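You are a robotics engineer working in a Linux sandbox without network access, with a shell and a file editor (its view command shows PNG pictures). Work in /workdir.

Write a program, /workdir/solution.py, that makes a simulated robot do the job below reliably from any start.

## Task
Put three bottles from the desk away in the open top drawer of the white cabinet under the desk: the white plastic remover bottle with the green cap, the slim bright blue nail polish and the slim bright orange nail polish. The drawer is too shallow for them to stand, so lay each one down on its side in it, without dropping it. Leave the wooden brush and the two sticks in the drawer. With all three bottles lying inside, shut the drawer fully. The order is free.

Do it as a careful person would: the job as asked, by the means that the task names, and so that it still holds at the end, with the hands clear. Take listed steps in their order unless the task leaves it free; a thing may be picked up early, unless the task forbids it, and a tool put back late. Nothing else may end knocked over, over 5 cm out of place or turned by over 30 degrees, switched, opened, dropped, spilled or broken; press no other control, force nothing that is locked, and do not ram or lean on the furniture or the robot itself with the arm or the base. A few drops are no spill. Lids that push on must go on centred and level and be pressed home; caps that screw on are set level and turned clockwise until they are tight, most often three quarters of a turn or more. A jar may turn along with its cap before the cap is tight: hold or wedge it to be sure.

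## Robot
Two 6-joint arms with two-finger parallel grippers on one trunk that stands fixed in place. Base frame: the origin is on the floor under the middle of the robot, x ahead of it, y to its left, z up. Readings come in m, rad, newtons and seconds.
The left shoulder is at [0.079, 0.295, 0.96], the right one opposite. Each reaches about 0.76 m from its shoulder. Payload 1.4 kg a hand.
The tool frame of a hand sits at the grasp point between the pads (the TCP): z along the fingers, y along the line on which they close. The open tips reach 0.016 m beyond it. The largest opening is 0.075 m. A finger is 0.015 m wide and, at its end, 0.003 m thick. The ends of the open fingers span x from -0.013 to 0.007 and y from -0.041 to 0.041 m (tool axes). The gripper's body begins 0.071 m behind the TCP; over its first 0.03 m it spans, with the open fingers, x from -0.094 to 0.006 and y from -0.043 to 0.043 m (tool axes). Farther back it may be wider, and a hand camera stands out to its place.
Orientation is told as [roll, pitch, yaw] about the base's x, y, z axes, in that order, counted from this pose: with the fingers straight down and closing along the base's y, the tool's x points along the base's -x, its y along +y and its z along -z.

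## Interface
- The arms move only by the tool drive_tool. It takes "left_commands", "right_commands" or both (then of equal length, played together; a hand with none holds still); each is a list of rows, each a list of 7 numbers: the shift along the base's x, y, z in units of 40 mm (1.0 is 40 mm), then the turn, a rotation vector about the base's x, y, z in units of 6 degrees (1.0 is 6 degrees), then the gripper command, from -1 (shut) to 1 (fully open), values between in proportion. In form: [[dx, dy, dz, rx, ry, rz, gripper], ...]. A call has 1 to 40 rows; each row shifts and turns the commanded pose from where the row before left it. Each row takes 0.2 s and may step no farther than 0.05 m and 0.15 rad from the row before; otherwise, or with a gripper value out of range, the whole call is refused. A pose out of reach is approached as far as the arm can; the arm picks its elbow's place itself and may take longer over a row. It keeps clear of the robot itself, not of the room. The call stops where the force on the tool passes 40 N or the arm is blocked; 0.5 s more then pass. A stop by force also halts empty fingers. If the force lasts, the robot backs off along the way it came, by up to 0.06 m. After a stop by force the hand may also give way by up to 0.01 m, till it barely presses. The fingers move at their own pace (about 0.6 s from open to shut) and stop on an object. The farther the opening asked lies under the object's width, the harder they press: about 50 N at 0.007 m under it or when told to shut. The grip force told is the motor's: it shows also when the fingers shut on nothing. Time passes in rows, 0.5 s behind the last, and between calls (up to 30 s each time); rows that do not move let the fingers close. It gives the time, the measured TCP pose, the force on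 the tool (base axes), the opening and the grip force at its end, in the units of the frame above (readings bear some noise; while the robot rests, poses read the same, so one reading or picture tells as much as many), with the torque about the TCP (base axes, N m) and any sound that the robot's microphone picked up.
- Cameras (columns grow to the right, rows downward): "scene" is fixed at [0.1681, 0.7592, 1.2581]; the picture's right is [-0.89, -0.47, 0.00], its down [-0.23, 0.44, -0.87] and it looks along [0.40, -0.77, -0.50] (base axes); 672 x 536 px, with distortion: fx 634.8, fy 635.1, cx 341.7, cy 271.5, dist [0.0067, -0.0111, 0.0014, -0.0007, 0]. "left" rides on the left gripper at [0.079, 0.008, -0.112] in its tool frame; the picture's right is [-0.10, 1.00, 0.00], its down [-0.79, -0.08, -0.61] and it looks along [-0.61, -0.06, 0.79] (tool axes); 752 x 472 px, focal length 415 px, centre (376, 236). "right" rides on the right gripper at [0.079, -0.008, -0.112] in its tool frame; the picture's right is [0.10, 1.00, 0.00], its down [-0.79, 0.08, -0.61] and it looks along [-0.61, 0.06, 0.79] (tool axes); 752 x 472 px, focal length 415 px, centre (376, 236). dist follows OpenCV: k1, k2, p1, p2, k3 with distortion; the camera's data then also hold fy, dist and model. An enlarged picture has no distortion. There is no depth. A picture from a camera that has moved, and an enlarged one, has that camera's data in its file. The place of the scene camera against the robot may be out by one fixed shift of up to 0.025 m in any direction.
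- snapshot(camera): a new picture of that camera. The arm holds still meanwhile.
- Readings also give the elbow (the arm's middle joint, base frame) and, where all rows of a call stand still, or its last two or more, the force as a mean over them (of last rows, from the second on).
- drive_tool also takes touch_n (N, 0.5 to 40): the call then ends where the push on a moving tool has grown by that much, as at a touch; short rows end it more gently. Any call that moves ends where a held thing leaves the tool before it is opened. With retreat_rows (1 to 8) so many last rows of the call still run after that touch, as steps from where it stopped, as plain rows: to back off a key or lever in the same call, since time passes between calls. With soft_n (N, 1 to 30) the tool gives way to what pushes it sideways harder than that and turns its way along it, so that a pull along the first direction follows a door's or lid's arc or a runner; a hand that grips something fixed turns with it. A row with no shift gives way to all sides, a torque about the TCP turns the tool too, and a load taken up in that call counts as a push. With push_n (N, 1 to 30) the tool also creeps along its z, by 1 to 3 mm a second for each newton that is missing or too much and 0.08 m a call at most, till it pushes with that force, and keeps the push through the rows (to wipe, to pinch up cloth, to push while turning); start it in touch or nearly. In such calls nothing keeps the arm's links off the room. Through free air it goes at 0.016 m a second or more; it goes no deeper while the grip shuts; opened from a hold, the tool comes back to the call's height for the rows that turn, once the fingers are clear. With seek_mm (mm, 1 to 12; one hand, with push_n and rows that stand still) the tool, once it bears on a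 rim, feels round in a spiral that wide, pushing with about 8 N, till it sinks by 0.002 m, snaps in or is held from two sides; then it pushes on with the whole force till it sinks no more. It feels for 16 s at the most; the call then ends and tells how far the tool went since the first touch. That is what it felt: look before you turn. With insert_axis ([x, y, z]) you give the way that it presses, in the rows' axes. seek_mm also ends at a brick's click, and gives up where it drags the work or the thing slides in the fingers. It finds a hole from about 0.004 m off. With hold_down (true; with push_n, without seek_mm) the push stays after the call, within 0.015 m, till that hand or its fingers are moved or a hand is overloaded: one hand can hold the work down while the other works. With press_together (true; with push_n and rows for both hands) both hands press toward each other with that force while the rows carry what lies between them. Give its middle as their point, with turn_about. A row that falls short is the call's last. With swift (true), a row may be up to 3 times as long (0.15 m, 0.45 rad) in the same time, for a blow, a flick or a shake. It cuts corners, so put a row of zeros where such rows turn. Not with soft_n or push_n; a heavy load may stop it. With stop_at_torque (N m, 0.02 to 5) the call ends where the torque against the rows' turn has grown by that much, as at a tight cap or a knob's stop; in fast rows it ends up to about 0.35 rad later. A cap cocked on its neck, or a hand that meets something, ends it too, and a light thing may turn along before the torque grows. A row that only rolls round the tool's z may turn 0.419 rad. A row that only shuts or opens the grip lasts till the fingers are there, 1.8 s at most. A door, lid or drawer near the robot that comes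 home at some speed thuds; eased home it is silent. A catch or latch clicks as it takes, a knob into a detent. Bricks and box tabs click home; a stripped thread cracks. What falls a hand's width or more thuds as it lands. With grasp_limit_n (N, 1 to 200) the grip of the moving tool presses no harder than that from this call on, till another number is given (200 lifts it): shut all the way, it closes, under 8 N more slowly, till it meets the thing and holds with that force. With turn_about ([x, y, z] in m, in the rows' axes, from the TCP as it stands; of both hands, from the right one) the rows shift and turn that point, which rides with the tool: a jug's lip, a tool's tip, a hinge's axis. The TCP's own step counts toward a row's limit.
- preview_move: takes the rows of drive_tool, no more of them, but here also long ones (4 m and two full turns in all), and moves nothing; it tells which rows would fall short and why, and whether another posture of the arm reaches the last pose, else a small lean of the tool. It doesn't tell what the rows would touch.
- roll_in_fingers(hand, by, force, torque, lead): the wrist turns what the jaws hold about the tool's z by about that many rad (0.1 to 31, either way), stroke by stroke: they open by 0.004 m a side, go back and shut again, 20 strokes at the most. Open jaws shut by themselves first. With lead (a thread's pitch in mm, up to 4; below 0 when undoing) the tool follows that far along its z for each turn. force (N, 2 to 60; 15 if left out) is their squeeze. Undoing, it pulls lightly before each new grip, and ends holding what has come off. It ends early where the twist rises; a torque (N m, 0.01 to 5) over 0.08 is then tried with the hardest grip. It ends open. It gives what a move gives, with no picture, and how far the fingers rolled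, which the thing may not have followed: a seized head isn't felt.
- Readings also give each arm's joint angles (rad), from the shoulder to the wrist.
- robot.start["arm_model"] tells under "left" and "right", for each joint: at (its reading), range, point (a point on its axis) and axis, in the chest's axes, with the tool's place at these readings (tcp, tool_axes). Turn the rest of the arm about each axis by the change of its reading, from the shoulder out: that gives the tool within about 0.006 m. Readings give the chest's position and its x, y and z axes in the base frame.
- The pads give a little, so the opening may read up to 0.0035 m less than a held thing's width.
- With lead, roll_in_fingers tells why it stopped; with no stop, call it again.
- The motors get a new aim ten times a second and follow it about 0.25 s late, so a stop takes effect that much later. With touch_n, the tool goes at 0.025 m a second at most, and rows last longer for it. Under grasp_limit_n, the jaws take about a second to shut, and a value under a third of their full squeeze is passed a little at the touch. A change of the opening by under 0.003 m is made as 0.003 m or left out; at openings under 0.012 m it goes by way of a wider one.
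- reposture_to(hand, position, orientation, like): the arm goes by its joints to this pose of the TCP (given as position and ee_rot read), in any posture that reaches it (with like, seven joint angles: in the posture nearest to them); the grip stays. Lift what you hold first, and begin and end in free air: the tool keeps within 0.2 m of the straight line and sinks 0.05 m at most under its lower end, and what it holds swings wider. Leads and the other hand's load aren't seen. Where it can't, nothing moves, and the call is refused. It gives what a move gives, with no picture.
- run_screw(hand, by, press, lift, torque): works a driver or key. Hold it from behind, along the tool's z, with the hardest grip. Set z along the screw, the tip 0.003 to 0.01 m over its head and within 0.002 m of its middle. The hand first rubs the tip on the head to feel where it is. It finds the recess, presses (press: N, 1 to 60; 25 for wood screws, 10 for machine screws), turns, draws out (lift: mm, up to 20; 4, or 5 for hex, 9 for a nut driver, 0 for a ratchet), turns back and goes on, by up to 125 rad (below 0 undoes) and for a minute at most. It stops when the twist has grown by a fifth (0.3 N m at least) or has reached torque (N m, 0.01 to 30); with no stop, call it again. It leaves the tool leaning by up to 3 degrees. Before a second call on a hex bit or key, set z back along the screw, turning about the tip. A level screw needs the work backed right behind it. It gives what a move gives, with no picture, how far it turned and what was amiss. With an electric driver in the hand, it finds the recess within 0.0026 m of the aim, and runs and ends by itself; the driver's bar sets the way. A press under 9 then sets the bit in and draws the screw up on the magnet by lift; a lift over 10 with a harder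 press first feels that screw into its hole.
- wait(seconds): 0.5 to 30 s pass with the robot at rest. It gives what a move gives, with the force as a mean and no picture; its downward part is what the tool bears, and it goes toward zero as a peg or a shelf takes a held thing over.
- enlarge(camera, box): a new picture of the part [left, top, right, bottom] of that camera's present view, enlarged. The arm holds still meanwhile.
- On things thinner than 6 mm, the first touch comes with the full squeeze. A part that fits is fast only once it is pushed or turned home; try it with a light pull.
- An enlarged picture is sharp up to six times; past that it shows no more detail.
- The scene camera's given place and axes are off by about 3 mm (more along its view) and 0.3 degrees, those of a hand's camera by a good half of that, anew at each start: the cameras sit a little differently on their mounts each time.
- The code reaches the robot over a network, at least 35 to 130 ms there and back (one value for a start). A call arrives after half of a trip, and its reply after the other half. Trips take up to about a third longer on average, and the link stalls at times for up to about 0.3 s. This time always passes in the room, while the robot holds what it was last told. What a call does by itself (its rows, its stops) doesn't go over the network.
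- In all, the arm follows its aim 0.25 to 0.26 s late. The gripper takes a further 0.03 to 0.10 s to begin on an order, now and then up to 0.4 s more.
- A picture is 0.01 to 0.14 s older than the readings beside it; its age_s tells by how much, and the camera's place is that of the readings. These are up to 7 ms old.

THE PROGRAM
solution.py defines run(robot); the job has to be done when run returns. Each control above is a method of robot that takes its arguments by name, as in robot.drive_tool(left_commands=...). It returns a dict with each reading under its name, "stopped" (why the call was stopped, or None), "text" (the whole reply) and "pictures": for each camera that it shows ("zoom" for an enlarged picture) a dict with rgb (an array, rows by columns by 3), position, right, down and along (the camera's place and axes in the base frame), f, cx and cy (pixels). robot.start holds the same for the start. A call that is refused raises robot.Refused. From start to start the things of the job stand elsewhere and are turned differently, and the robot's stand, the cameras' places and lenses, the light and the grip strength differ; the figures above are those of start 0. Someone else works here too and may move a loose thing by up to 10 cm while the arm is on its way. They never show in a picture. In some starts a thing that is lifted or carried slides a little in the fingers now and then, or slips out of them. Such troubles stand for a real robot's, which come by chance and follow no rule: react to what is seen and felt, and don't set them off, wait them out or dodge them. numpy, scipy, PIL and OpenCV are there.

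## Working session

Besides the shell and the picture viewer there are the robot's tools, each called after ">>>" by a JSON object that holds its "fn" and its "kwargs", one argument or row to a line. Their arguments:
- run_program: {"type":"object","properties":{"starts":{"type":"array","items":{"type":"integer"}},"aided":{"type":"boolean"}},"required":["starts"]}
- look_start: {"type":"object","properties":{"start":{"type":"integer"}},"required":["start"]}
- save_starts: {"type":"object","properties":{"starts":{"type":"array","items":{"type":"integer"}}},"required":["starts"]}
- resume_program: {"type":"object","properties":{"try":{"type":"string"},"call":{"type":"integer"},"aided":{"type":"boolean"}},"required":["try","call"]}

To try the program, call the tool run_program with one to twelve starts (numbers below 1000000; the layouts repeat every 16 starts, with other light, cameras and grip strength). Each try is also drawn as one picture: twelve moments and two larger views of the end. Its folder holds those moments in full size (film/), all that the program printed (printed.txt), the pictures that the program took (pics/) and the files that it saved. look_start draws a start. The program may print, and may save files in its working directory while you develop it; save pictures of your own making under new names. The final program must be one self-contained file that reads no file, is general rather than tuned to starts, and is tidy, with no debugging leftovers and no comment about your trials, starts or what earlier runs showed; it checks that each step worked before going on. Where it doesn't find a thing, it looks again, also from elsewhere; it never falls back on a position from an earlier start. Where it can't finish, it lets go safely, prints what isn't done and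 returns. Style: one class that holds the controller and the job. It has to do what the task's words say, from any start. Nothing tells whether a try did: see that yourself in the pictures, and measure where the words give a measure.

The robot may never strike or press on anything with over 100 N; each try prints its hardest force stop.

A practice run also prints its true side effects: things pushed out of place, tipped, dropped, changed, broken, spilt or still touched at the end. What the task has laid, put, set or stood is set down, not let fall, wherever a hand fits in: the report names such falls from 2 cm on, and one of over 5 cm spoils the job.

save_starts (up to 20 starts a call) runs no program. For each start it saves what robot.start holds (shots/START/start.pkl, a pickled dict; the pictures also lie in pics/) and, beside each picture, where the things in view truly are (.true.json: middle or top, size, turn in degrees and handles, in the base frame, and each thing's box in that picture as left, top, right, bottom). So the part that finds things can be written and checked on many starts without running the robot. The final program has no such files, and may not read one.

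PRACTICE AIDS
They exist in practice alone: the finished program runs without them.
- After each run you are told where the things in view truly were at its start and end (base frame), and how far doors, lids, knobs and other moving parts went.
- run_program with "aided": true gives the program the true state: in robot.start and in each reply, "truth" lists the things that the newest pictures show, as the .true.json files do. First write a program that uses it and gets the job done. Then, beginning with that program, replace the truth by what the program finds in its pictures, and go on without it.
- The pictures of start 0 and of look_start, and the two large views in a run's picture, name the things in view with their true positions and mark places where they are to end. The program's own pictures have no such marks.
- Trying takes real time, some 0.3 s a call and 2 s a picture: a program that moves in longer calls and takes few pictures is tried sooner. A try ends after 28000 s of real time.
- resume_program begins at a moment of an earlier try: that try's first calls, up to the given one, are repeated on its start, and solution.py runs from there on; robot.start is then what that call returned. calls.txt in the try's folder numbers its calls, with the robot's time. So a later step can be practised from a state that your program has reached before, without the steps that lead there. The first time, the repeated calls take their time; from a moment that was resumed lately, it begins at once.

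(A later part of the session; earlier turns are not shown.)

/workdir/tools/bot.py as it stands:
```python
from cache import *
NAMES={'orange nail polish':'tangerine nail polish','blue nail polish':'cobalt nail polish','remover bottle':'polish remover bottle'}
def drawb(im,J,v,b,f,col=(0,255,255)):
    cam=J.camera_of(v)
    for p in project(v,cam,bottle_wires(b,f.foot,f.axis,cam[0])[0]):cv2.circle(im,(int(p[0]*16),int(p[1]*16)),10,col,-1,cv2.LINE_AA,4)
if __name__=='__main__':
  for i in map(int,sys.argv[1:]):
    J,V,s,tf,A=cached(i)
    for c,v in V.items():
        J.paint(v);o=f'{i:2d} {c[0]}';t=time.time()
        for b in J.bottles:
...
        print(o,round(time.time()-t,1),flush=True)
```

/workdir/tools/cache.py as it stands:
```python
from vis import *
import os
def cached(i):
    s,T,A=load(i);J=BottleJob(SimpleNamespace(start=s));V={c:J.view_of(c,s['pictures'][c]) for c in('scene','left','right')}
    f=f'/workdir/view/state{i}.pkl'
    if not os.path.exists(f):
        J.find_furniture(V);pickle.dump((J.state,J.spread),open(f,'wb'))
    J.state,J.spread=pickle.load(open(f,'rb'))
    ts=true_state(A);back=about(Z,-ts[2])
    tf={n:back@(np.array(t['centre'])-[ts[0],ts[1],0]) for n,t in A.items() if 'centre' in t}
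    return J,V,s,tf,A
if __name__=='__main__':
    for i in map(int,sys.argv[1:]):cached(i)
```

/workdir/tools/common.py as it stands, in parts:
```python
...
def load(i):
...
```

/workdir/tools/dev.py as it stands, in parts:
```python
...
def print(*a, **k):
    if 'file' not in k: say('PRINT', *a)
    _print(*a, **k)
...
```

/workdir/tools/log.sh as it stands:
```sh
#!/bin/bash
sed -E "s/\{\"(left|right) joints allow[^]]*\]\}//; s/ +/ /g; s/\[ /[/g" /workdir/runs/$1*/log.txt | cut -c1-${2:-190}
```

```bash
cd /workdir; export OMP_NUM_THREADS=1 OPENBLAS_NUM_THREADS=1; tools/log.sh 010_start4 170 | head -150
```

```text
 oran no L l0.19 r0.37 s0.34 [-40.6 26. 752.7] [97 -25 0]
 contents [-167.6 78.9][47.5 98.2 36. ] [-134.9 -72.4][7.1 100.5 6. ] [-170.2 -72.5][6.2 102.7 6. ]
 contents [-167.6 78.9][47.5 98.2 36. ] [-169.3 79.5][102. 48. 36.] [-134.7 -70.6][7.5 100.1 6. ] [-169.8 -72.4][6.6 98.7 6. ]
 oran OK S l0.89 r2.70 s0.51 [-0.8 14.1 740.6] [0 0 100]
 blue OK S l1.00 r2.83 s0.55 [55.3 -48.6 739.9] [0 0 100]
 remo OK S l0.79 r1.82 s0.52 [114.6 75.5 738.6] [0 0 100]
SURVEY real 21s
 route right (0.8s) to [-460.6 -381.4 1000.1] q [-20. -17. 115. 77. 0. 0.] clear [157. 157. 155. 150. 141. 134. 129. 126. 126.] min 126
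 #1 t14 r n12 d [-78.9 -210.6 22. ] at [-457.9 -381.5 1000.5] F [3.2, -0.1, 0.9] op 75.0 g0.1 
 route left (0.8s) to [-242.4 31.6 848.9] q [-32. 55. 53. 70. 1. -14.] clear [171. 174. 182. 195. 209. 203. 179. 158. 154.] min 154
 #2 t18 l n13 d [141. -113.3 -145.7] at [-242.8 33.9 853.1] F [-6.0, 4.2, -0.5] op 75.0 g0.1 
 LOOK left pic1 (2.3s) merit 279 hits 280 share 0.82 prior 0.8 out 299.6 tool moved [0.3 1. 2.2]
 LOOK scene pic2 (2.9s) merit 292 hits 292 share 0.44 prior 0.1 out 299.6 tool moved 
 oran no L l0.11 r0.10 s0.15 [-39.8 22.1 752.7] [100 -2 0]
 contents [-167. 79.8][43.8 96.8 36. ] [-135.4 -71.7][7.7 106.8 6. ] [-170.6 -70.5][7.2 106.7 6. ]
 route left (1.3s) to [-98.7 35.1 933.9] q [-27. 50. 47. 48. -7. -11.] clear [158. 157. 154. 157. 154. 141. 136. 134. 134.] min 134
 #5 t24 l n10 d [143.5 2.1 86.4] at [-100.7 33.5 928.2] F [7.0, -4.0, 2.0] op 75.0 g0.0 
 LOOK left pic3 (2.1s) merit 48 hits 50 share 0.78 prior 2.3 out 299.7 tool moved [-3.4 -1.7 -1.2]
 LOOK scene pic4 (2.6s) merit 343 hits 343 share 0.51 prior 0.1 out 299.7 tool moved 
 oran OK S l1.00 r2.93 s0.77 [3.8 16.5 738.1] [0 0 100]
 blue OK S l1.00 r3.05 s0.74 [54.1 -49.1 739.3] [0 0 100]
 contents [-167. 79.8][43.8 96.8 36. ] [-135.4 -71.7][7.7 106.8 6. ] [-170.6 -70.5][7.2 106.7 6. ]
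 route left (0.7s) to [-96.1 104.7 933.9] q [-22. 48. 50. 53. -20. -32.] clear [134. 136. 134. 132. 131. 131. 132. 133. 133.] min 130
 #8 t30 l n9 d [5.4 72.7 0.2] at [-97.2 103.1 926.9] F [12.1, -5.9, 2.6] op 75.0 g0.2 
 LOOK left pic5 (1.8s) merit 0 None out 299.7 tool moved [0. 0. 0.]
 oran OK S l0.92 r2.63 s0.78 [4.1 15.5 737.9] [0 0 100]
 blue OK S l1.00 r2.84 s0.79 [54.5 -50.1 738.8] [0 0 100]
 remo no S l0.45 r1.34 s0.51 [103.6 74.9 741.8] [0 0 100]
 contents [-167. 79.8][43.8 96.8 36. ] [-135.4 -71.7][7.7 106.8 6. ] [-170.6 -70.5][7.2 106.7 6. ]
 route left (0.7s) to [-81.2 -30.2 907.7] q [-29. 55. 48. 33. 8. 10.] clear [129. 127. 123. 121. 119. 102. 93. 90. 89.] min 89
 #10 t35 l n14 d [16. -138.1 -22.8] at [-79.7 -27.1 915.2] F [5.1, -1.6, 2.6] op 75.0 g0.0 
 LOOK left pic6 (2.0s) merit 50 hits 51 share 0.78 prior 0.8 out 299.7 tool moved [1.4 0.2 -1.1]
 blue OK S l0.76 r2.36 s0.74 [51.9 -50.3 738.3] [0 0 100]
 remo no S l0.38 r0.92 s0.54 [112.3 73.8 739. ] [0 0 100]
 contents [-167. 79.8][43.8 96.8 36. ] [-135.4 -71.7][7.7 106.8 6. ] [-170.6 -70.5][7.2 106.7 6. ]
 route left (0.7s) to [-122.1 -33.8 907.7] q [-38. 56. 43. 48. -30. -39.] clear [93. 93. 94. 100. 109. 120. 130. 136. 137.] min 93
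 #12 t41 l n13 d [-42.5 -2. -1.7] at [-119.2 -32.5 913.1] F [0.1, 1.3, 0.9] op 75.0 g0.1 
 LOOK left pic7 (1.8s) merit 0 hits 20 share 0.90 prior 0.1 out 299.7 tool moved [0. 0. 0.]
 oran OK S l0.96 r2.57 s0.63 [-2.2 14.1 738.1] [0 0 100]
 blue OK S l1.00 r2.78 s0.71 [50.8 -51.8 738.2] [0 0 100]
 remo OK S l0.83 r1.74 s0.57 [100.1 69.5 740.8] [0 0 100]
 contents [-167. 79.8][43.8 96.8 36. ] [-135.4 -71.7][7.7 106.8 6. ] [-170.6 -70.5][7.2 106.7 6. ]
PLAN (3s) orange nail polish left cost 2.17 slant 90 foot [30. -0. 3.] op 0.062 gm 21 | bed [-78. 101.2] hd -91 tilt 16 lean 29 m 19 fall 9 place [-79.3 111.1 515.2]
TAKE real 69s
 route left (0.7s) to [-77. -8.1 768.1] q [-41. 78. 77. -67. -57. 3.] clear [133. 127. 111. 91. 75. 59. 50. 29. 22.] min 22
 #14 t50 l n17 d [46.7 26.6 -134.2] at [-75.1 -13.3 776.8] F [1.0, -1.5, 0.4] op 62.1 g0.1 
 #15 t52 l n4 d [-1.7 4.7 -7.9] at [-78.1 -7.9 768.1] F [-0.3, -0.5, 3.8] op 62.1 g0.0 
 LOOK left pic8 (1.7s) merit 0 hits 24 share 0.60 prior 1.0 out 299.7 tool moved [0. 0. 0.]
 oran OK S l0.81 r1.88 s0.59 [-2.2 19.7 738.9] [0 0 100]
 blue no S l0.23 r0.39 s0.23 [23.5 -46.4 739.4] [0 0 100]
 remo no S l0.56 r1.14 s0.55 [110.3 82.5 739.2] [0 0 100]
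 slide to [-41. 8.2 768.9]
 #17 t55 l n8 d [36.9 16.7 1.2] at [-42.2 11.1 768.5] F [-5.2, 3.9, 4.0] op 62.1 g0.0 
 #18 t57 l n4 d [1.1 -2.6 0.4] at [-40.6 9.5 768.4] F [-4.6, 3.1, 3.0] op 62.1 g0.0 
 LOOK left pic9 (1.6s) merit 0 hits 16 share 0.46 prior 0.3 out 299.7 tool moved [0. 0. 0.]
 oran OK S l0.73 r1.71 s0.59 [-3.5 18.9 739.2] [0 0 100]
 remo no S l0.67 r1.25 s0.57 [108.7 80.4 738.6] [0 0 100]
 slide to [-20.8 13.8 769.2]
 #20 t60 l n6 d [19.7 4.6 1. ] at [-22. 13.4 769.7] F [-5.2, 4.0, 3.4] op 62.1 g0.0 
 slide to [-6.4 18. 769.2]
 #21 t62 l n5 d [15.4 5. -0.2] at [-6.2 18.1 769.1] F [-5.6, 2.7, 3.8] op 62.1 g0.0 
 #22 t66 l n2 d [0. 0. 0.] at [-5.8 17.9 765.9] F [-2.4, 1.0, 1.7] op 24.6 g15.3 {'grasp_limit_n': 18} 
 slide to [-15.4 15.1 791. ]
 #24 t68 l n6 d [-9.6 -2.9 25. ] at [-16.4 21.3 773.1] F [5.7, -3.9, -4.3] op 24.6 g15.0 
 #25 t70 l n4 d [0.2 -5.2 16.3] at [-15.2 16.3 787.9] F [4.1, -1.5, -3.2] op 24.6 g14.7 
LAY_DOWN real 96s
 route left (0.7s) to [-103.1 123.5 611.3] q [-20. 74. 84. -12. 5. 68.] clear [21. 38. 63. 57. 63. 64. 55. 50. 45.] min 21
 #26 t78 l n31 d [-84.2 106.8 -198.5] at [-106.7 122.8 614.1] F [-4.2, 1.0, 3.0] op 24.6 g14.9 
 LOOK left pic10 (2.1s) merit 55 hits 55 share 0.55 prior 0.2 out 299.7 tool moved [0.5 -1.6 0.7]
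 grip was [26.7 0. 2.7] [-100. 0. -1.]
 grip L l0.65 r1.25 s0.56 [-101.6 149.6 602.8] [-6 -92 38] now [30.1 1.4 4.4] [-99. 1. -12.]
 contents [-135.4 -71.7][7.7 106.8 6. ] [-170.6 -70.5][7.2 106.7 6. ] [-167.8 80.3][45.2 106.2 36. ] [-144.3 -36.4][6.7 38.9 6. ] [-173.8 -54.4][7. 78.4 6. ]
 REBED bed [-79.3 100.1] hd -100 tilt 19 lean 29 m 19 fall 12 place [-79.7 108.9 515.1]
SET_DOWN real 110s
 slide to [-88.5 113.9 553.7]
 #28 t82 l n10 d [17. -7. -61.1] at [-85.9 113.5 555.4] F [-5.6, 2.2, 5.2] op 24.3 g15.1 
 #29 t83 l n4 d [-2.3 0.4 -1.6] at [-87.5 114. 553.4] F [-4.5, 1.6, 3.2] op 24.3 g14.4 
 slide to [-79.7 108.9 529.1]
 #30 t85 l n6 d [7.5 -5. -24.1] at [-80.4 110.1 528.6] F [-6.0, 2.6, 4.6] op 24.3 g14.9 
 #31 t87 l n4 d [0.6 -1.2 -5.9] at [-79.8 109.4 522.8] F [-4.7, 1.6, 3.6] op 24.3 g14.4 
 #32 t88 l n4 d [0. -0.5 -6. ] at [-78.9 108.6 517. ] F [-5.9, 2.2, 4.7] op 24.3 g15.9 
 #33 t90 l n4 d [-0.9 0.3 -6. ] at [-79.6 109.4 512.4] F [-9.2, 4.3, 8.0] op 24.3 g15.0 
 #34 t91 l n4 d [-0.2 -0.5 -6. ] at [-78.2 108. 511.9] F [-6.0, 2.2, 8.7] op 24.3 g15.2 
 #35 t92 l n4 d [-1.7 0.9 -5.9] at [-74.6 108.3 511.5] F [-6.2, 3.0, 9.3] op 24.3 g15.3 
 #36 t93 l n2 d [0. 0. 0.] at [-74. 107.5 511.7] F [-0.2, 0.0, 4.1] op 24.6 g6.4 {'grasp_limit_n': 3} 
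 #37 t95 l n2 d [0. 0. 0.] at [-67.8 107. 514.6] F [-2.4, 0.4, 6.4] op 37.5 g0.0 
 slide to [-89.7 119.6 611.1]
 #38 t98 l n13 d [-19.4 11.6 97. ] at [-108.7 122.5 584.5] F [6.3, -2.4, -4.9] op 37.8 g0.0 
 #39 t100 l n5 d [16.6 -2.2 24.8] at [-93.9 119.2 606.6] F [0.1, -0.6, -3.2] op 37.8 g0.1 
SURVEY real 138s
 route left (0.8s) to [-242.6 31.7 848.9] q [-32. 55. 54. 69. 1. -14.] clear [31. 41. 55. 54. 65. 126. 166. 178. 179.] min 31
 #40 t105 l n21 d [-163. -86.4 227.6] at [-243.1 33.3 842.6] F [3.5, -3.8, -1.2] op 74.7 g0.1 
 LOOK left pic11 (2.1s) merit 241 hits 244 share 0.70 prior 3.2 out 299.3 tool moved [-1.5 -1.5 1.1]
 LOOK scene pic12 (2.6s) merit 225 hits 225 share 0.34 prior 0.2 out 299.2 tool moved 
 oran OK L l0.98 r2.34 s0.74 [-77.8 138.2 502.9] [26 -97 -1]
 contents [-164.9 79.6][44.3 97. 36. ] [-133.2 -72.5][7.5 108.3 6. ] [-169.1 -71.5][7.5 108.5 6. ]
 route left (0.7s) to [-98.7 35.2 933.9] q [-27. 51. 45. 49. -8. -11.] clear [174. 177. 180. 170. 166. 169. 174. 169. 166.] min 166
 #43 t111 l n10 d [146.5 6.7 89.7] at [-102.8 34.3 928.2] F [-2.8, 1.7, -1.5] op 74.7 g0.1 
 LOOK left pic13 (1.9s) merit 50 hits 50 share 0.82 prior 0.1 out 299.2 tool moved [0.2 0.2 0.1]
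 LOOK scene pic14 (2.6s) merit 262 hits 262 share 0.39 prior 0.1 out 299.2 tool moved 
 blue OK S l1.00 r3.02 s0.76 [55.5 -50.4 738.7] [0 0 100]
 contents [-164.9 79.6][44.3 97. 36. ] [-133.2 -72.5][7.5 108.3 6. ] [-169.1 -71.5][7.5 108.5 6. ]
 route left (0.6s) to [-96. 104.5 933.9] q [-22. 48. 49. 53. -20. -32.] clear [168. 169. 171. 174. 173. 167. 163. 161. 160.] min 160
 #46 t117 l n9 d [2.4 71.1 -1.2] at [-95.3 102. 927.5] F [6.2, -2.8, 1.5] op 74.7 g0.0 
 LOOK left pic15 (1.6s) merit 0 None out 299.2 tool moved [0. 0. 0.]
 blue OK S l1.00 r2.86 s0.78 [51.5 -51.4 738.8] [0 0 100]
 remo no S l0.45 r1.31 s0.53 [106.2 73.3 740.4] [0 0 100]
 contents [-164.9 79.6][44.3 97. 36. ] [-133.2 -72.5][7.5 108.3 6. ] [-169.1 -71.5][7.5 108.5 6. ]
 route left (0.7s) to [-81.3 -30.3 907.7] q [-29. 54. 48. 33. 8. 10.] clear [158. 157. 158. 155. 144. 140. 137. 127. 126.] min 126
 #48 t122 l n14 d [14.4 -138.5 -22.6] at [-83.3 -26.2 911.8] F [-7.9, 4.1, -1.8] op 74.7 g0.0 
 LOOK left pic16 (2.1s) merit 51 hits 52 share 0.75 prior 1.0 out 299.2 tool moved [0.9 0.8 -0.3]
 blue OK S l0.96 r2.68 s0.80 [54.7 -51.9 737.5] [0 0 100]
 remo no S l0.55 r1.17 s0.59 [116.5 73.1 738.9] [0 0 100]
 contents [-164.9 79.6][44.3 97. 36. ] [-133.2 -72.5][7.5 108.3 6. ] [-169.1 -71.5][7.5 108.5 6. ]
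 route left (0.7s) to [-122.1 -34. 907.7] q [-38. 56. 43. 48. -30. -39.] clear [134. 135. 140. 148. 153. 158. 160. 162. 162.] min 134
 #50 t127 l n13 d [-41.2 -2.6 -2.7] at [-120.7 -33.4 913.4] F [-7.4, 7.2, -0.9] op 74.7 g0.2 
 LOOK left pic17 (1.7s) merit 0 hits 20 share 0.90 prior 0.1 out 299.2 tool moved [0. 0. 0.]
 blue OK S l1.00 r2.82 s0.72 [48.3 -52.4 739.6] [0 0 100]
 remo OK S l0.84 r1.84 s0.62 [100.8 69.1 741.9] [0 0 100]
 contents [-164.9 79.6][44.3 97. 36. ] [-133.2 -72.5][7.5 108.3 6. ] [-169.1 -71.5][7.5 108.5 6. ]
PLAN (3s) blue nail polish right cost 2.77 slant 80 foot [29. 0. 8.2] op 0.062 gm 21 | bed [-85.3 -92. ] hd 112 tilt 17 lean -29 m 19 fall 9 place [-83. -101.6 514.9]
 route left (0.6s) to [-460.6 336.6 998.1] q [20. -17. 115. 77. 0. 0.] clear [163. 176. 213. 243. 238. 191. 144. 123. 121.] min 121
 #52 t138 l n24 d [-337.9 375.5 82.6] at [-458.2 337.3 999.3] F [2.7, -1.0, 0.6] op 74.7 g0.1 
 route right (0.7s) to [-259.9 -42.5 788.8] q [36. 51. 76. 45. 1. 25.] clear [125. 123. 127. 138. 153. 159. 143. 138. 139.] min 123
 #53 t144 r n21 d [197. 338.7 -212.5] at [-260.1 -43.6 792.5] F [-1.8, -3.6, -0.3] op 75.0 g0.0 
 LOOK right pic18 (1.7s) merit 226 hits 230 share 0.69 prior 3.9 out 299.1 tool moved [-3.1 -4.8 -0.5]
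TAKE real 190s
 route right (0.7s) to [-28.5 -55.4 782.6] q [30. 68. 83. -51. 26. 11.] clear [138. 148. 105. 64. 55. 60. 54. 38. 34.] min 34
 #55 t150 r n18 d [238.2 -11.6 2.8] at [-30.6 -53.1 786.1] F [-8.2, -3.9, 5.3] op 62.1 g0.1 
 #56 t151 r n4 d [1.8 -2.2 -3.1] at [-28.9 -56.2 782.7] F [-5.2, -1.8, 3.8] op 62.1 g0.0 
 LOOK right pic19 (2.3s) merit 0 hits 9 share 0.48 prior 0.3 out 299.1 tool moved [0. 0. 0.]
 oran no L l0.24 r0.72 s0.46 [-18.8 24.2 753.5] [82 57 3]
 blue OK S l0.67 r1.90 s0.75 [52.2 -52.2 739.4] [0 0 100]
 remo no S l-0.09 r0.26 s0.40 [250.1 245.4 738.9] [0 0 100]
 slide to [12.4 -53.7 775.9]
 #58 t155 r n8 d [40.4 1.3 -6.7] at [12.8 -53. 780. ] F [-3.6, -1.0, 2.2] op 62.1 g0.1 
 #59 t157 r n4 d [-0.4 -0.6 -3.8] at [12.7 -54.1 776. ] F [-4.7, -2.2, 3.0] op 62.1 g0.1 
 LOOK right pic20 (2.4s) merit 0 hits 9 share 0.61 prior 0.6 out 299.1 tool moved [0. 0. 0.]
 oran no L l0.28 r0.51 s0.26 [-47.5 -13.5 751.5] [80 60 2]
 blue no L l0.19 r0.37 s0.47 [-49.4 -51.4 753.5] [100 0 0]
 remo no S l0.16 r0.41 s0.51 [108.6 228.8 737.9] [0 0 100]
PRINT Trying again: the blue nail polish is no longer where it was.
BACK_OFF real 206s
 slide to [-36.6 -55.8 804.6]
 #61 t160 r n9 d [-48.1 -0.1 28.7] at [-36.1 -59.4 787.6] F [8.1, 3.2, -5.6] op 62.1 g0.0 
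SURVEY real 209s
 route right (1.0s) to [-291.6 -51.7 832.9] q [38. 41. 82. 48. 1. 26.] clear [38. 45. 56. 74. 105. 151. 131. 127. 127.] min 38
 #62 t165 r n18 d [-260.6 9.2 27.1] at [-290.4 -52.8 836.5] F [-4.4, -2.9, -0.6] op 75.0 g0.0 
 LOOK right pic21 (2.8s) merit 272 hits 273 share 0.69 prior 0.8 out 299.0 tool moved [-0.5 -0.7 0.3]
 LOOK scene pic22 (3.0s) merit 373 hits 374 share 0.56 prior 0.3 out 299.0 tool moved 
```

```bash
cd /workdir; export OMP_NUM_THREADS=1 OPENBLAS_NUM_THREADS=1; python3 tools/show.py 010_start4 20 41; tools/log.sh 010_start0 170 | tail -50
```

```text
 #109 t284 l n4 d [-2.5 1.3 -6. ] at [-78.7 18.3 527.6] F [-2.7, 1.1, 2.5] op 43.3 g16.5 
 #110 t285 l n4 d [-0.5 -0.1 -6. ] at [-77.9 18. 524.1] F [-3.0, 0.8, 2.6] op 43.3 g16.0 
 #111 t287 l n4 d [-1.4 0.1 -6. ] at [-75.9 17.4 521.3] F [0.0, 0.8, 2.3] op 42.9 g17.9 
 #112 t288 l n4 d [-3.5 0.7 -5.9] at [-76.3 17.1 519.9] F [-0.6, 0.4, 3.2] op 42.9 g18.5 
 #113 t290 l n4 d [-3.1 1. -5.9] at [-76.7 16.5 516.1] F [-3.0, 1.4, 5.4] op 42.9 g17.5 
 #114 t291 l n4 d [-2.7 1.6 -5.8] at [-76.5 16.5 515.5] F [-5.7, 1.8, 10.7] op 42.9 g18.8 
 #115 t293 l n4 d [-3. 1.5 -5.8] at [-76.2 16.4 515.4] F [-2.9, -0.8, 9.8] op 42.9 g18.9 
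 #116 t294 l n2 d [0. 0. 0.] at [-75.8 16.3 514.1] F [-6.1, 2.6, 13.1] op 44.8 g6.3 {'grasp_limit_n': 3} 
 #117 t294 l n2 d [0. 0. 0.] at [-70.5 12.3 516.8] F [-0.9, -3.0, 7.1] op 59.7 g0.1 
 slide to [-90.8 3.1 614.2]
 #118 t298 l n14 d [-15.4 -11.2 98.2] at [-108.1 16.5 585.4] F [3.0, -0.6, -3.3] op 59.7 g0.0 
 #119 t299 l n5 d [16. -12. 25.6] at [-95.6 5.5 608.1] F [1.0, -1.2, -2.6] op 59.7 g0.0 
SURVEY real 426s
 route left (0.7s) to [-242.4 27.4 849.1] q [-26. 27. 103. 53. 1. -14.] clear [28. 42. 55. 68. 73. 116. 118. 125. 127.] min 28
 #120 t306 l n24 d [-150.7 25.8 240.1] at [-243.8 25.8 846. ] F [-0.7, -0.2, -1.0] op 74.9 g0.0 
 LOOK left pic31 (2.1s) merit 287 hits 289 share 0.83 prior 1.5 out 299.7 tool moved [-0.8 -0.3 0.1]
 LOOK scene pic32 (2.4s) merit 393 hits 393 share 0.71 prior 0.1 out 299.7 tool moved 
 oran OK L l0.86 r2.25 s0.70 [-233.4 27.1 502.3] [10 -100 -2]
 blue OK L l0.92 r2.49 s0.54 [-243.8 -131.7 502.4] [48 88 1]
 remo OK L l0.95 r2.11 s0.62 [-58.3 75. 518.9] [-61 -79 -4]
 oran OK L l1.00 r2.68 s0.63 [-235.1 28.9 502.2] [12 -99 -1]
 blue OK L l1.00 r2.54 s0.54 [-244.9 -128.2 502.9] [52 86 -1]
 remo OK L l1.00 r2.17 s0.62 [-57.9 72.8 520.2] [-62 -78 -4]
 contents [-135.8 -70.5][6.6 104.4 6. ] [-167. 79.4][44.6 96.8 36. ] [-133.5 -76. ][8.6 96.6 6. ] [-170.3 -72.5][7.2 106.7 6. ]
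PUSH_DRAWER real 437s
PUSH left (1.4s) cost 1.38 y -0.002 [-11.4 7.9 80.2 -12.4 55.4 70.3]
PUSH right (0.9s) cost 2.40 y -0.164 [-5.6 7.9 -96.5 22.6 56.6 -63.6]
 #123 t315 l n2 d [0. 0. 0.] at [-243.9 25.1 847.9] F [0.5, -0.9, -1.0] op 0.0 g0.7 {'grasp_limit_n': 20} 
 route left (0.6s) to [-331.8 -1.6 565.8] q [-52. 69. 123. -16. -4. 38.] clear [126. 124. 116. 94. 65. 56. 47. 28. 21.] min 21
 #124 t320 l n20 d [-89.5 -29.1 -286.8] at [-330.6 -6.1 568.4] F [0.1, 1.0, 2.3] op 0.0 g0.9 
 #125 t321 l n4 d [-1.2 4. -2.3] at [-332.9 -2.4 566.2] F [0.0, 0.1, 1.8] op 0.0 g0.5 
 LOOK left pic33 (1.4s) merit 0 hits 39 share 0.61 prior 1.4 out 299.7 tool moved [0. 0. 0.]
 #127 t324 l n9 d [58.1 -0.5 -1.2] at [-288.8 -2.3 564.8] F [-4.0, -0.9, 6.4] op 0.0 g0.5 
 #128 t327 l n9 d [57.2 0.3 -1.6] at [-240.8 3.7 557.9] F [-5.6, 0.0, 4.2] op 0.0 g0.7 
 #129 t329 l n9 d [57.5 -1.7 0. ] at [-183.1 4.2 554.9] F [-5.3, 0.5, 4.4] op 0.0 g0.5 
 #130 t332 l n9 d [56.8 -1.8 0.6] at [-126.9 4.8 552.6] F [-3.2, -0.2, 4.4] op 0.0 g0.2 
 #131 t334 l n7 d [38.3 -1.9 1.6] at [-87.5 4.4 550.8] F [-5.9, 1.5, 5.3] op 0.0 g0.3 
 #132 t335 l n6 d [25.3 -1.6 2.3] at [-62.8 4.4 550.4] F [-6.5, 3.1, 5.9] op 0.0 g0.6 
 #133 t337 l n5 d [17. -1.5 2.6] at [-46.8 3.8 550.2] F [-2.6, 0.1, -2.1] op 0.0 g1.1 
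 #134 t338 l n5 d [12. -1.2 2.7] at [-36.9 3.9 550.1] F [-5.8, 2.0, 2.8] op 0.0 g0.3 
 #135 t340 l n5 d [12.1 -1.2 2.9] at [-12.6 -3.2 562.9] F [-3.0, 1.6, 1.6] op 0.0 g1.3 {'heard': 'click'}
 #136 t341 l n5 d [12.2 1. -1.4] at [-11.9 -4.7 557.7] F [-14.5, 3.2, 10.4] op 0.0 g1.5 
 #137 t343 l n5 d [12.1 1.5 0.1] at [-10.9 -7.1 549.3] F [-18.5, 1.6, 13.5] op 0.0 g0.5 
 #138 t346 l n13 d [-114.6 4.6 -13.8] at [-93.5 -0.6 555.2] F [1.4, 0.8, -4.1] op 0.0 g0.6 
 route left (0.6s) to [-124.2 4.7 752.5] q [-25. 41. 105. 11. -9. -24.] clear [-20. -9. 31. 51. 61. 54. 55. 62. 59.] min -21
 #139 t352 l n21 d [-35.1 7.7 194.1] at [-129. 4.3 745.5] F [-0.3, 0.3, -2.4] op 74.9 g0.1 
 LOOK left pic34 (1.4s) merit 202 hits 203 share 0.74 prior 1.4 out -1.1 tool moved [-2.2 0.9 -0.3]
 route left (0.6s) to [-361.4 238.1 995.2] q [20. -17. 115. 77. 0. 0.] clear [64. 71. 96. 127. 140. 138. 120. 121. 122.] min 64
 #141 t358 l n20 d [-235.7 230.1 247.6] at [-362.5 235.3 992.1] F [0.5, -0.7, -2.8] op 74.9 g0.0 
END real 519 state [582.8 119.9 -3.1 -1.1]
```

View /workdir/view/a.png

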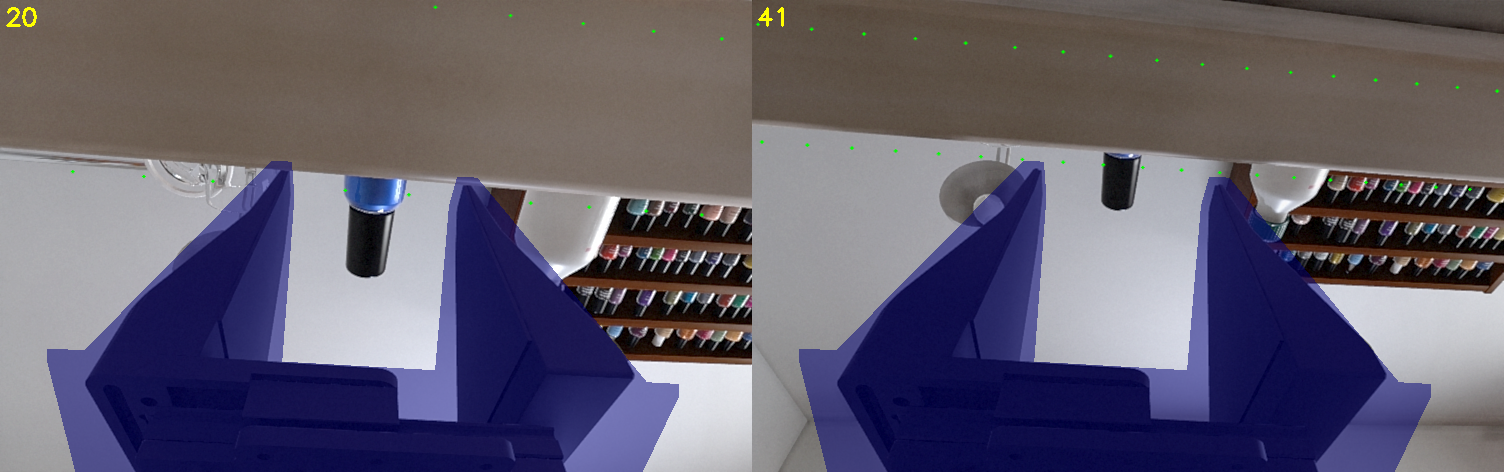

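```bash
cd /workdir; export OMP_NUM_THREADS=1 OPENBLAS_NUM_THREADS=1; cat tools/bot.py | head -40; python3 - <<'E'
import pickle
rec=pickle.load(open('runs/010_start4/rec.pkl','rb'))
print(len(rec)); t=rec[19]['truth']; print(type(t)); 
import json
print(json.dumps(t)[:1800])
E
```

```text
from cache import *
NAMES={'orange nail polish':'tangerine nail polish','blue nail polish':'cobalt nail polish','remover bottle':'polish remover bottle'}
def drawb(im,J,v,b,f,col=(0,255,255)):
    cam=J.camera_of(v)
    for p in project(v,cam,bottle_wires(b,f.foot,f.axis,cam[0])[0]):cv2.circle(im,(int(p[0]*16),int(p[1]*16)),10,col,-1,cv2.LINE_AA,4)
if __name__=='__main__':
  for i in map(int,sys.argv[1:]):
    J,V,s,tf,A=cached(i)
    for c,v in V.items():
        J.paint(v);o=f'{i:2d} {c[0]}';t=time.time()
        for b in J.bottles:
            f=J.find_bottle(v,b);tr=np.r_[tf[NAMES[b.name]][:2],DESK_TOP]
            o+=' | '+(f"{'S' if f.axis[2]>.7 else 'L'} l{f.likeness:5.2f} r{f.rating:4.2f} s{f.share:.2f} "+' '.join(f'{x:4.0f}' for x in (f.foot-tr)*1000) if f else ' '*34)
        print(o,round(time.time()-t,1),flush=True)
87
<class 'list'>
[{"name": "cobalt nail polish", "centre": [0.73, -0.03, 0.769], "size": [0.026, 0.025, 0.058], "yaw": -90.0, "tilt": 0, "foot_top_z": [0.74, 0.798]}, {"name": "polish remover bottle", "centre": [0.79, 0.092, 0.806], "size": [0.048, 0.048, 0.133], "yaw": 143.0, "tilt": 0, "foot_top_z": [0.74, 0.873]}, {"name": "top pedestal drawer", "centre": [0.587, 0.02, 0.503], "handles": [[0.346, 0.02, 0.516]], "moves": "slides", "axis": [-1.0, 0.0, 0.0], "now": 0.2959, "shut_open": [0.0, 0.455]}, {"name": "cobalt nail polish brush cap", "centre": [0.73, -0.03, 0.783], "size": [0.02, 0.019, 0.072], "yaw": -90.0, "tilt": 0, "foot_top_z": [0.747, 0.819]}, {"name":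 "lid", "centre": [0.79, 0.092, 0.867], "size": [0.028, 0.028, 0.018], "yaw": 143.0, "tilt": 0, "foot_top_z": [0.858, 0.876]}, {"name": "soak bowl", "centre": [0.97, 0.01, 0.765], "size": [0.128, 0.125, 0.051], "yaw": -90.0, "tilt": 0, "foot_top_z": [0.74, 0.791]}, {"name": "water jug", "centre": [0.95, -0.15, 0.812], "size": [0.12, 0.081, 0.145], "yaw": -90.0, "tilt": 0, "foot_top_z": [0.74, 0.885], "handles": [[0.95, -0.203, 0.832]]}, {"name": "nail brush", "centre": [0.517, 0.1, 0.507], "size": [0.095, 0.036, 0.034], "yaw": -80.0, "tilt": 0, "foot_top_z": [0.49, 0.524]}, {"name": "stand magnifier", "centre": [1.07, -0.225, 0.815], "size": [0.122, 0.104, 0.15], "yaw": -90.0, "tilt": 0, "foot_top_z": [0.74, 0.89]}, {"name": "magnifier lens", "centre": [1.07, -0.225, 0.89], "handles": [[1.07, -0.225, 0.938]], "moves": "turns", "axis": [0.0, 1.0, 0.0], "pivot": [1.07, -0.225, 0.89], "now": 0.0, "shut_open": [0.0, 80.0]}, {"name": "buffing block", "centre": [0.95, 0.33, 0.752], "size": [0.092, 0.025, 0.025], "yaw": -82.0, "tilt": 0, "foot_top_z": [0.74, 0.765]}, {"name": "shaker switch", "centre": [1.14, -0.067, 0.789], "handles
```

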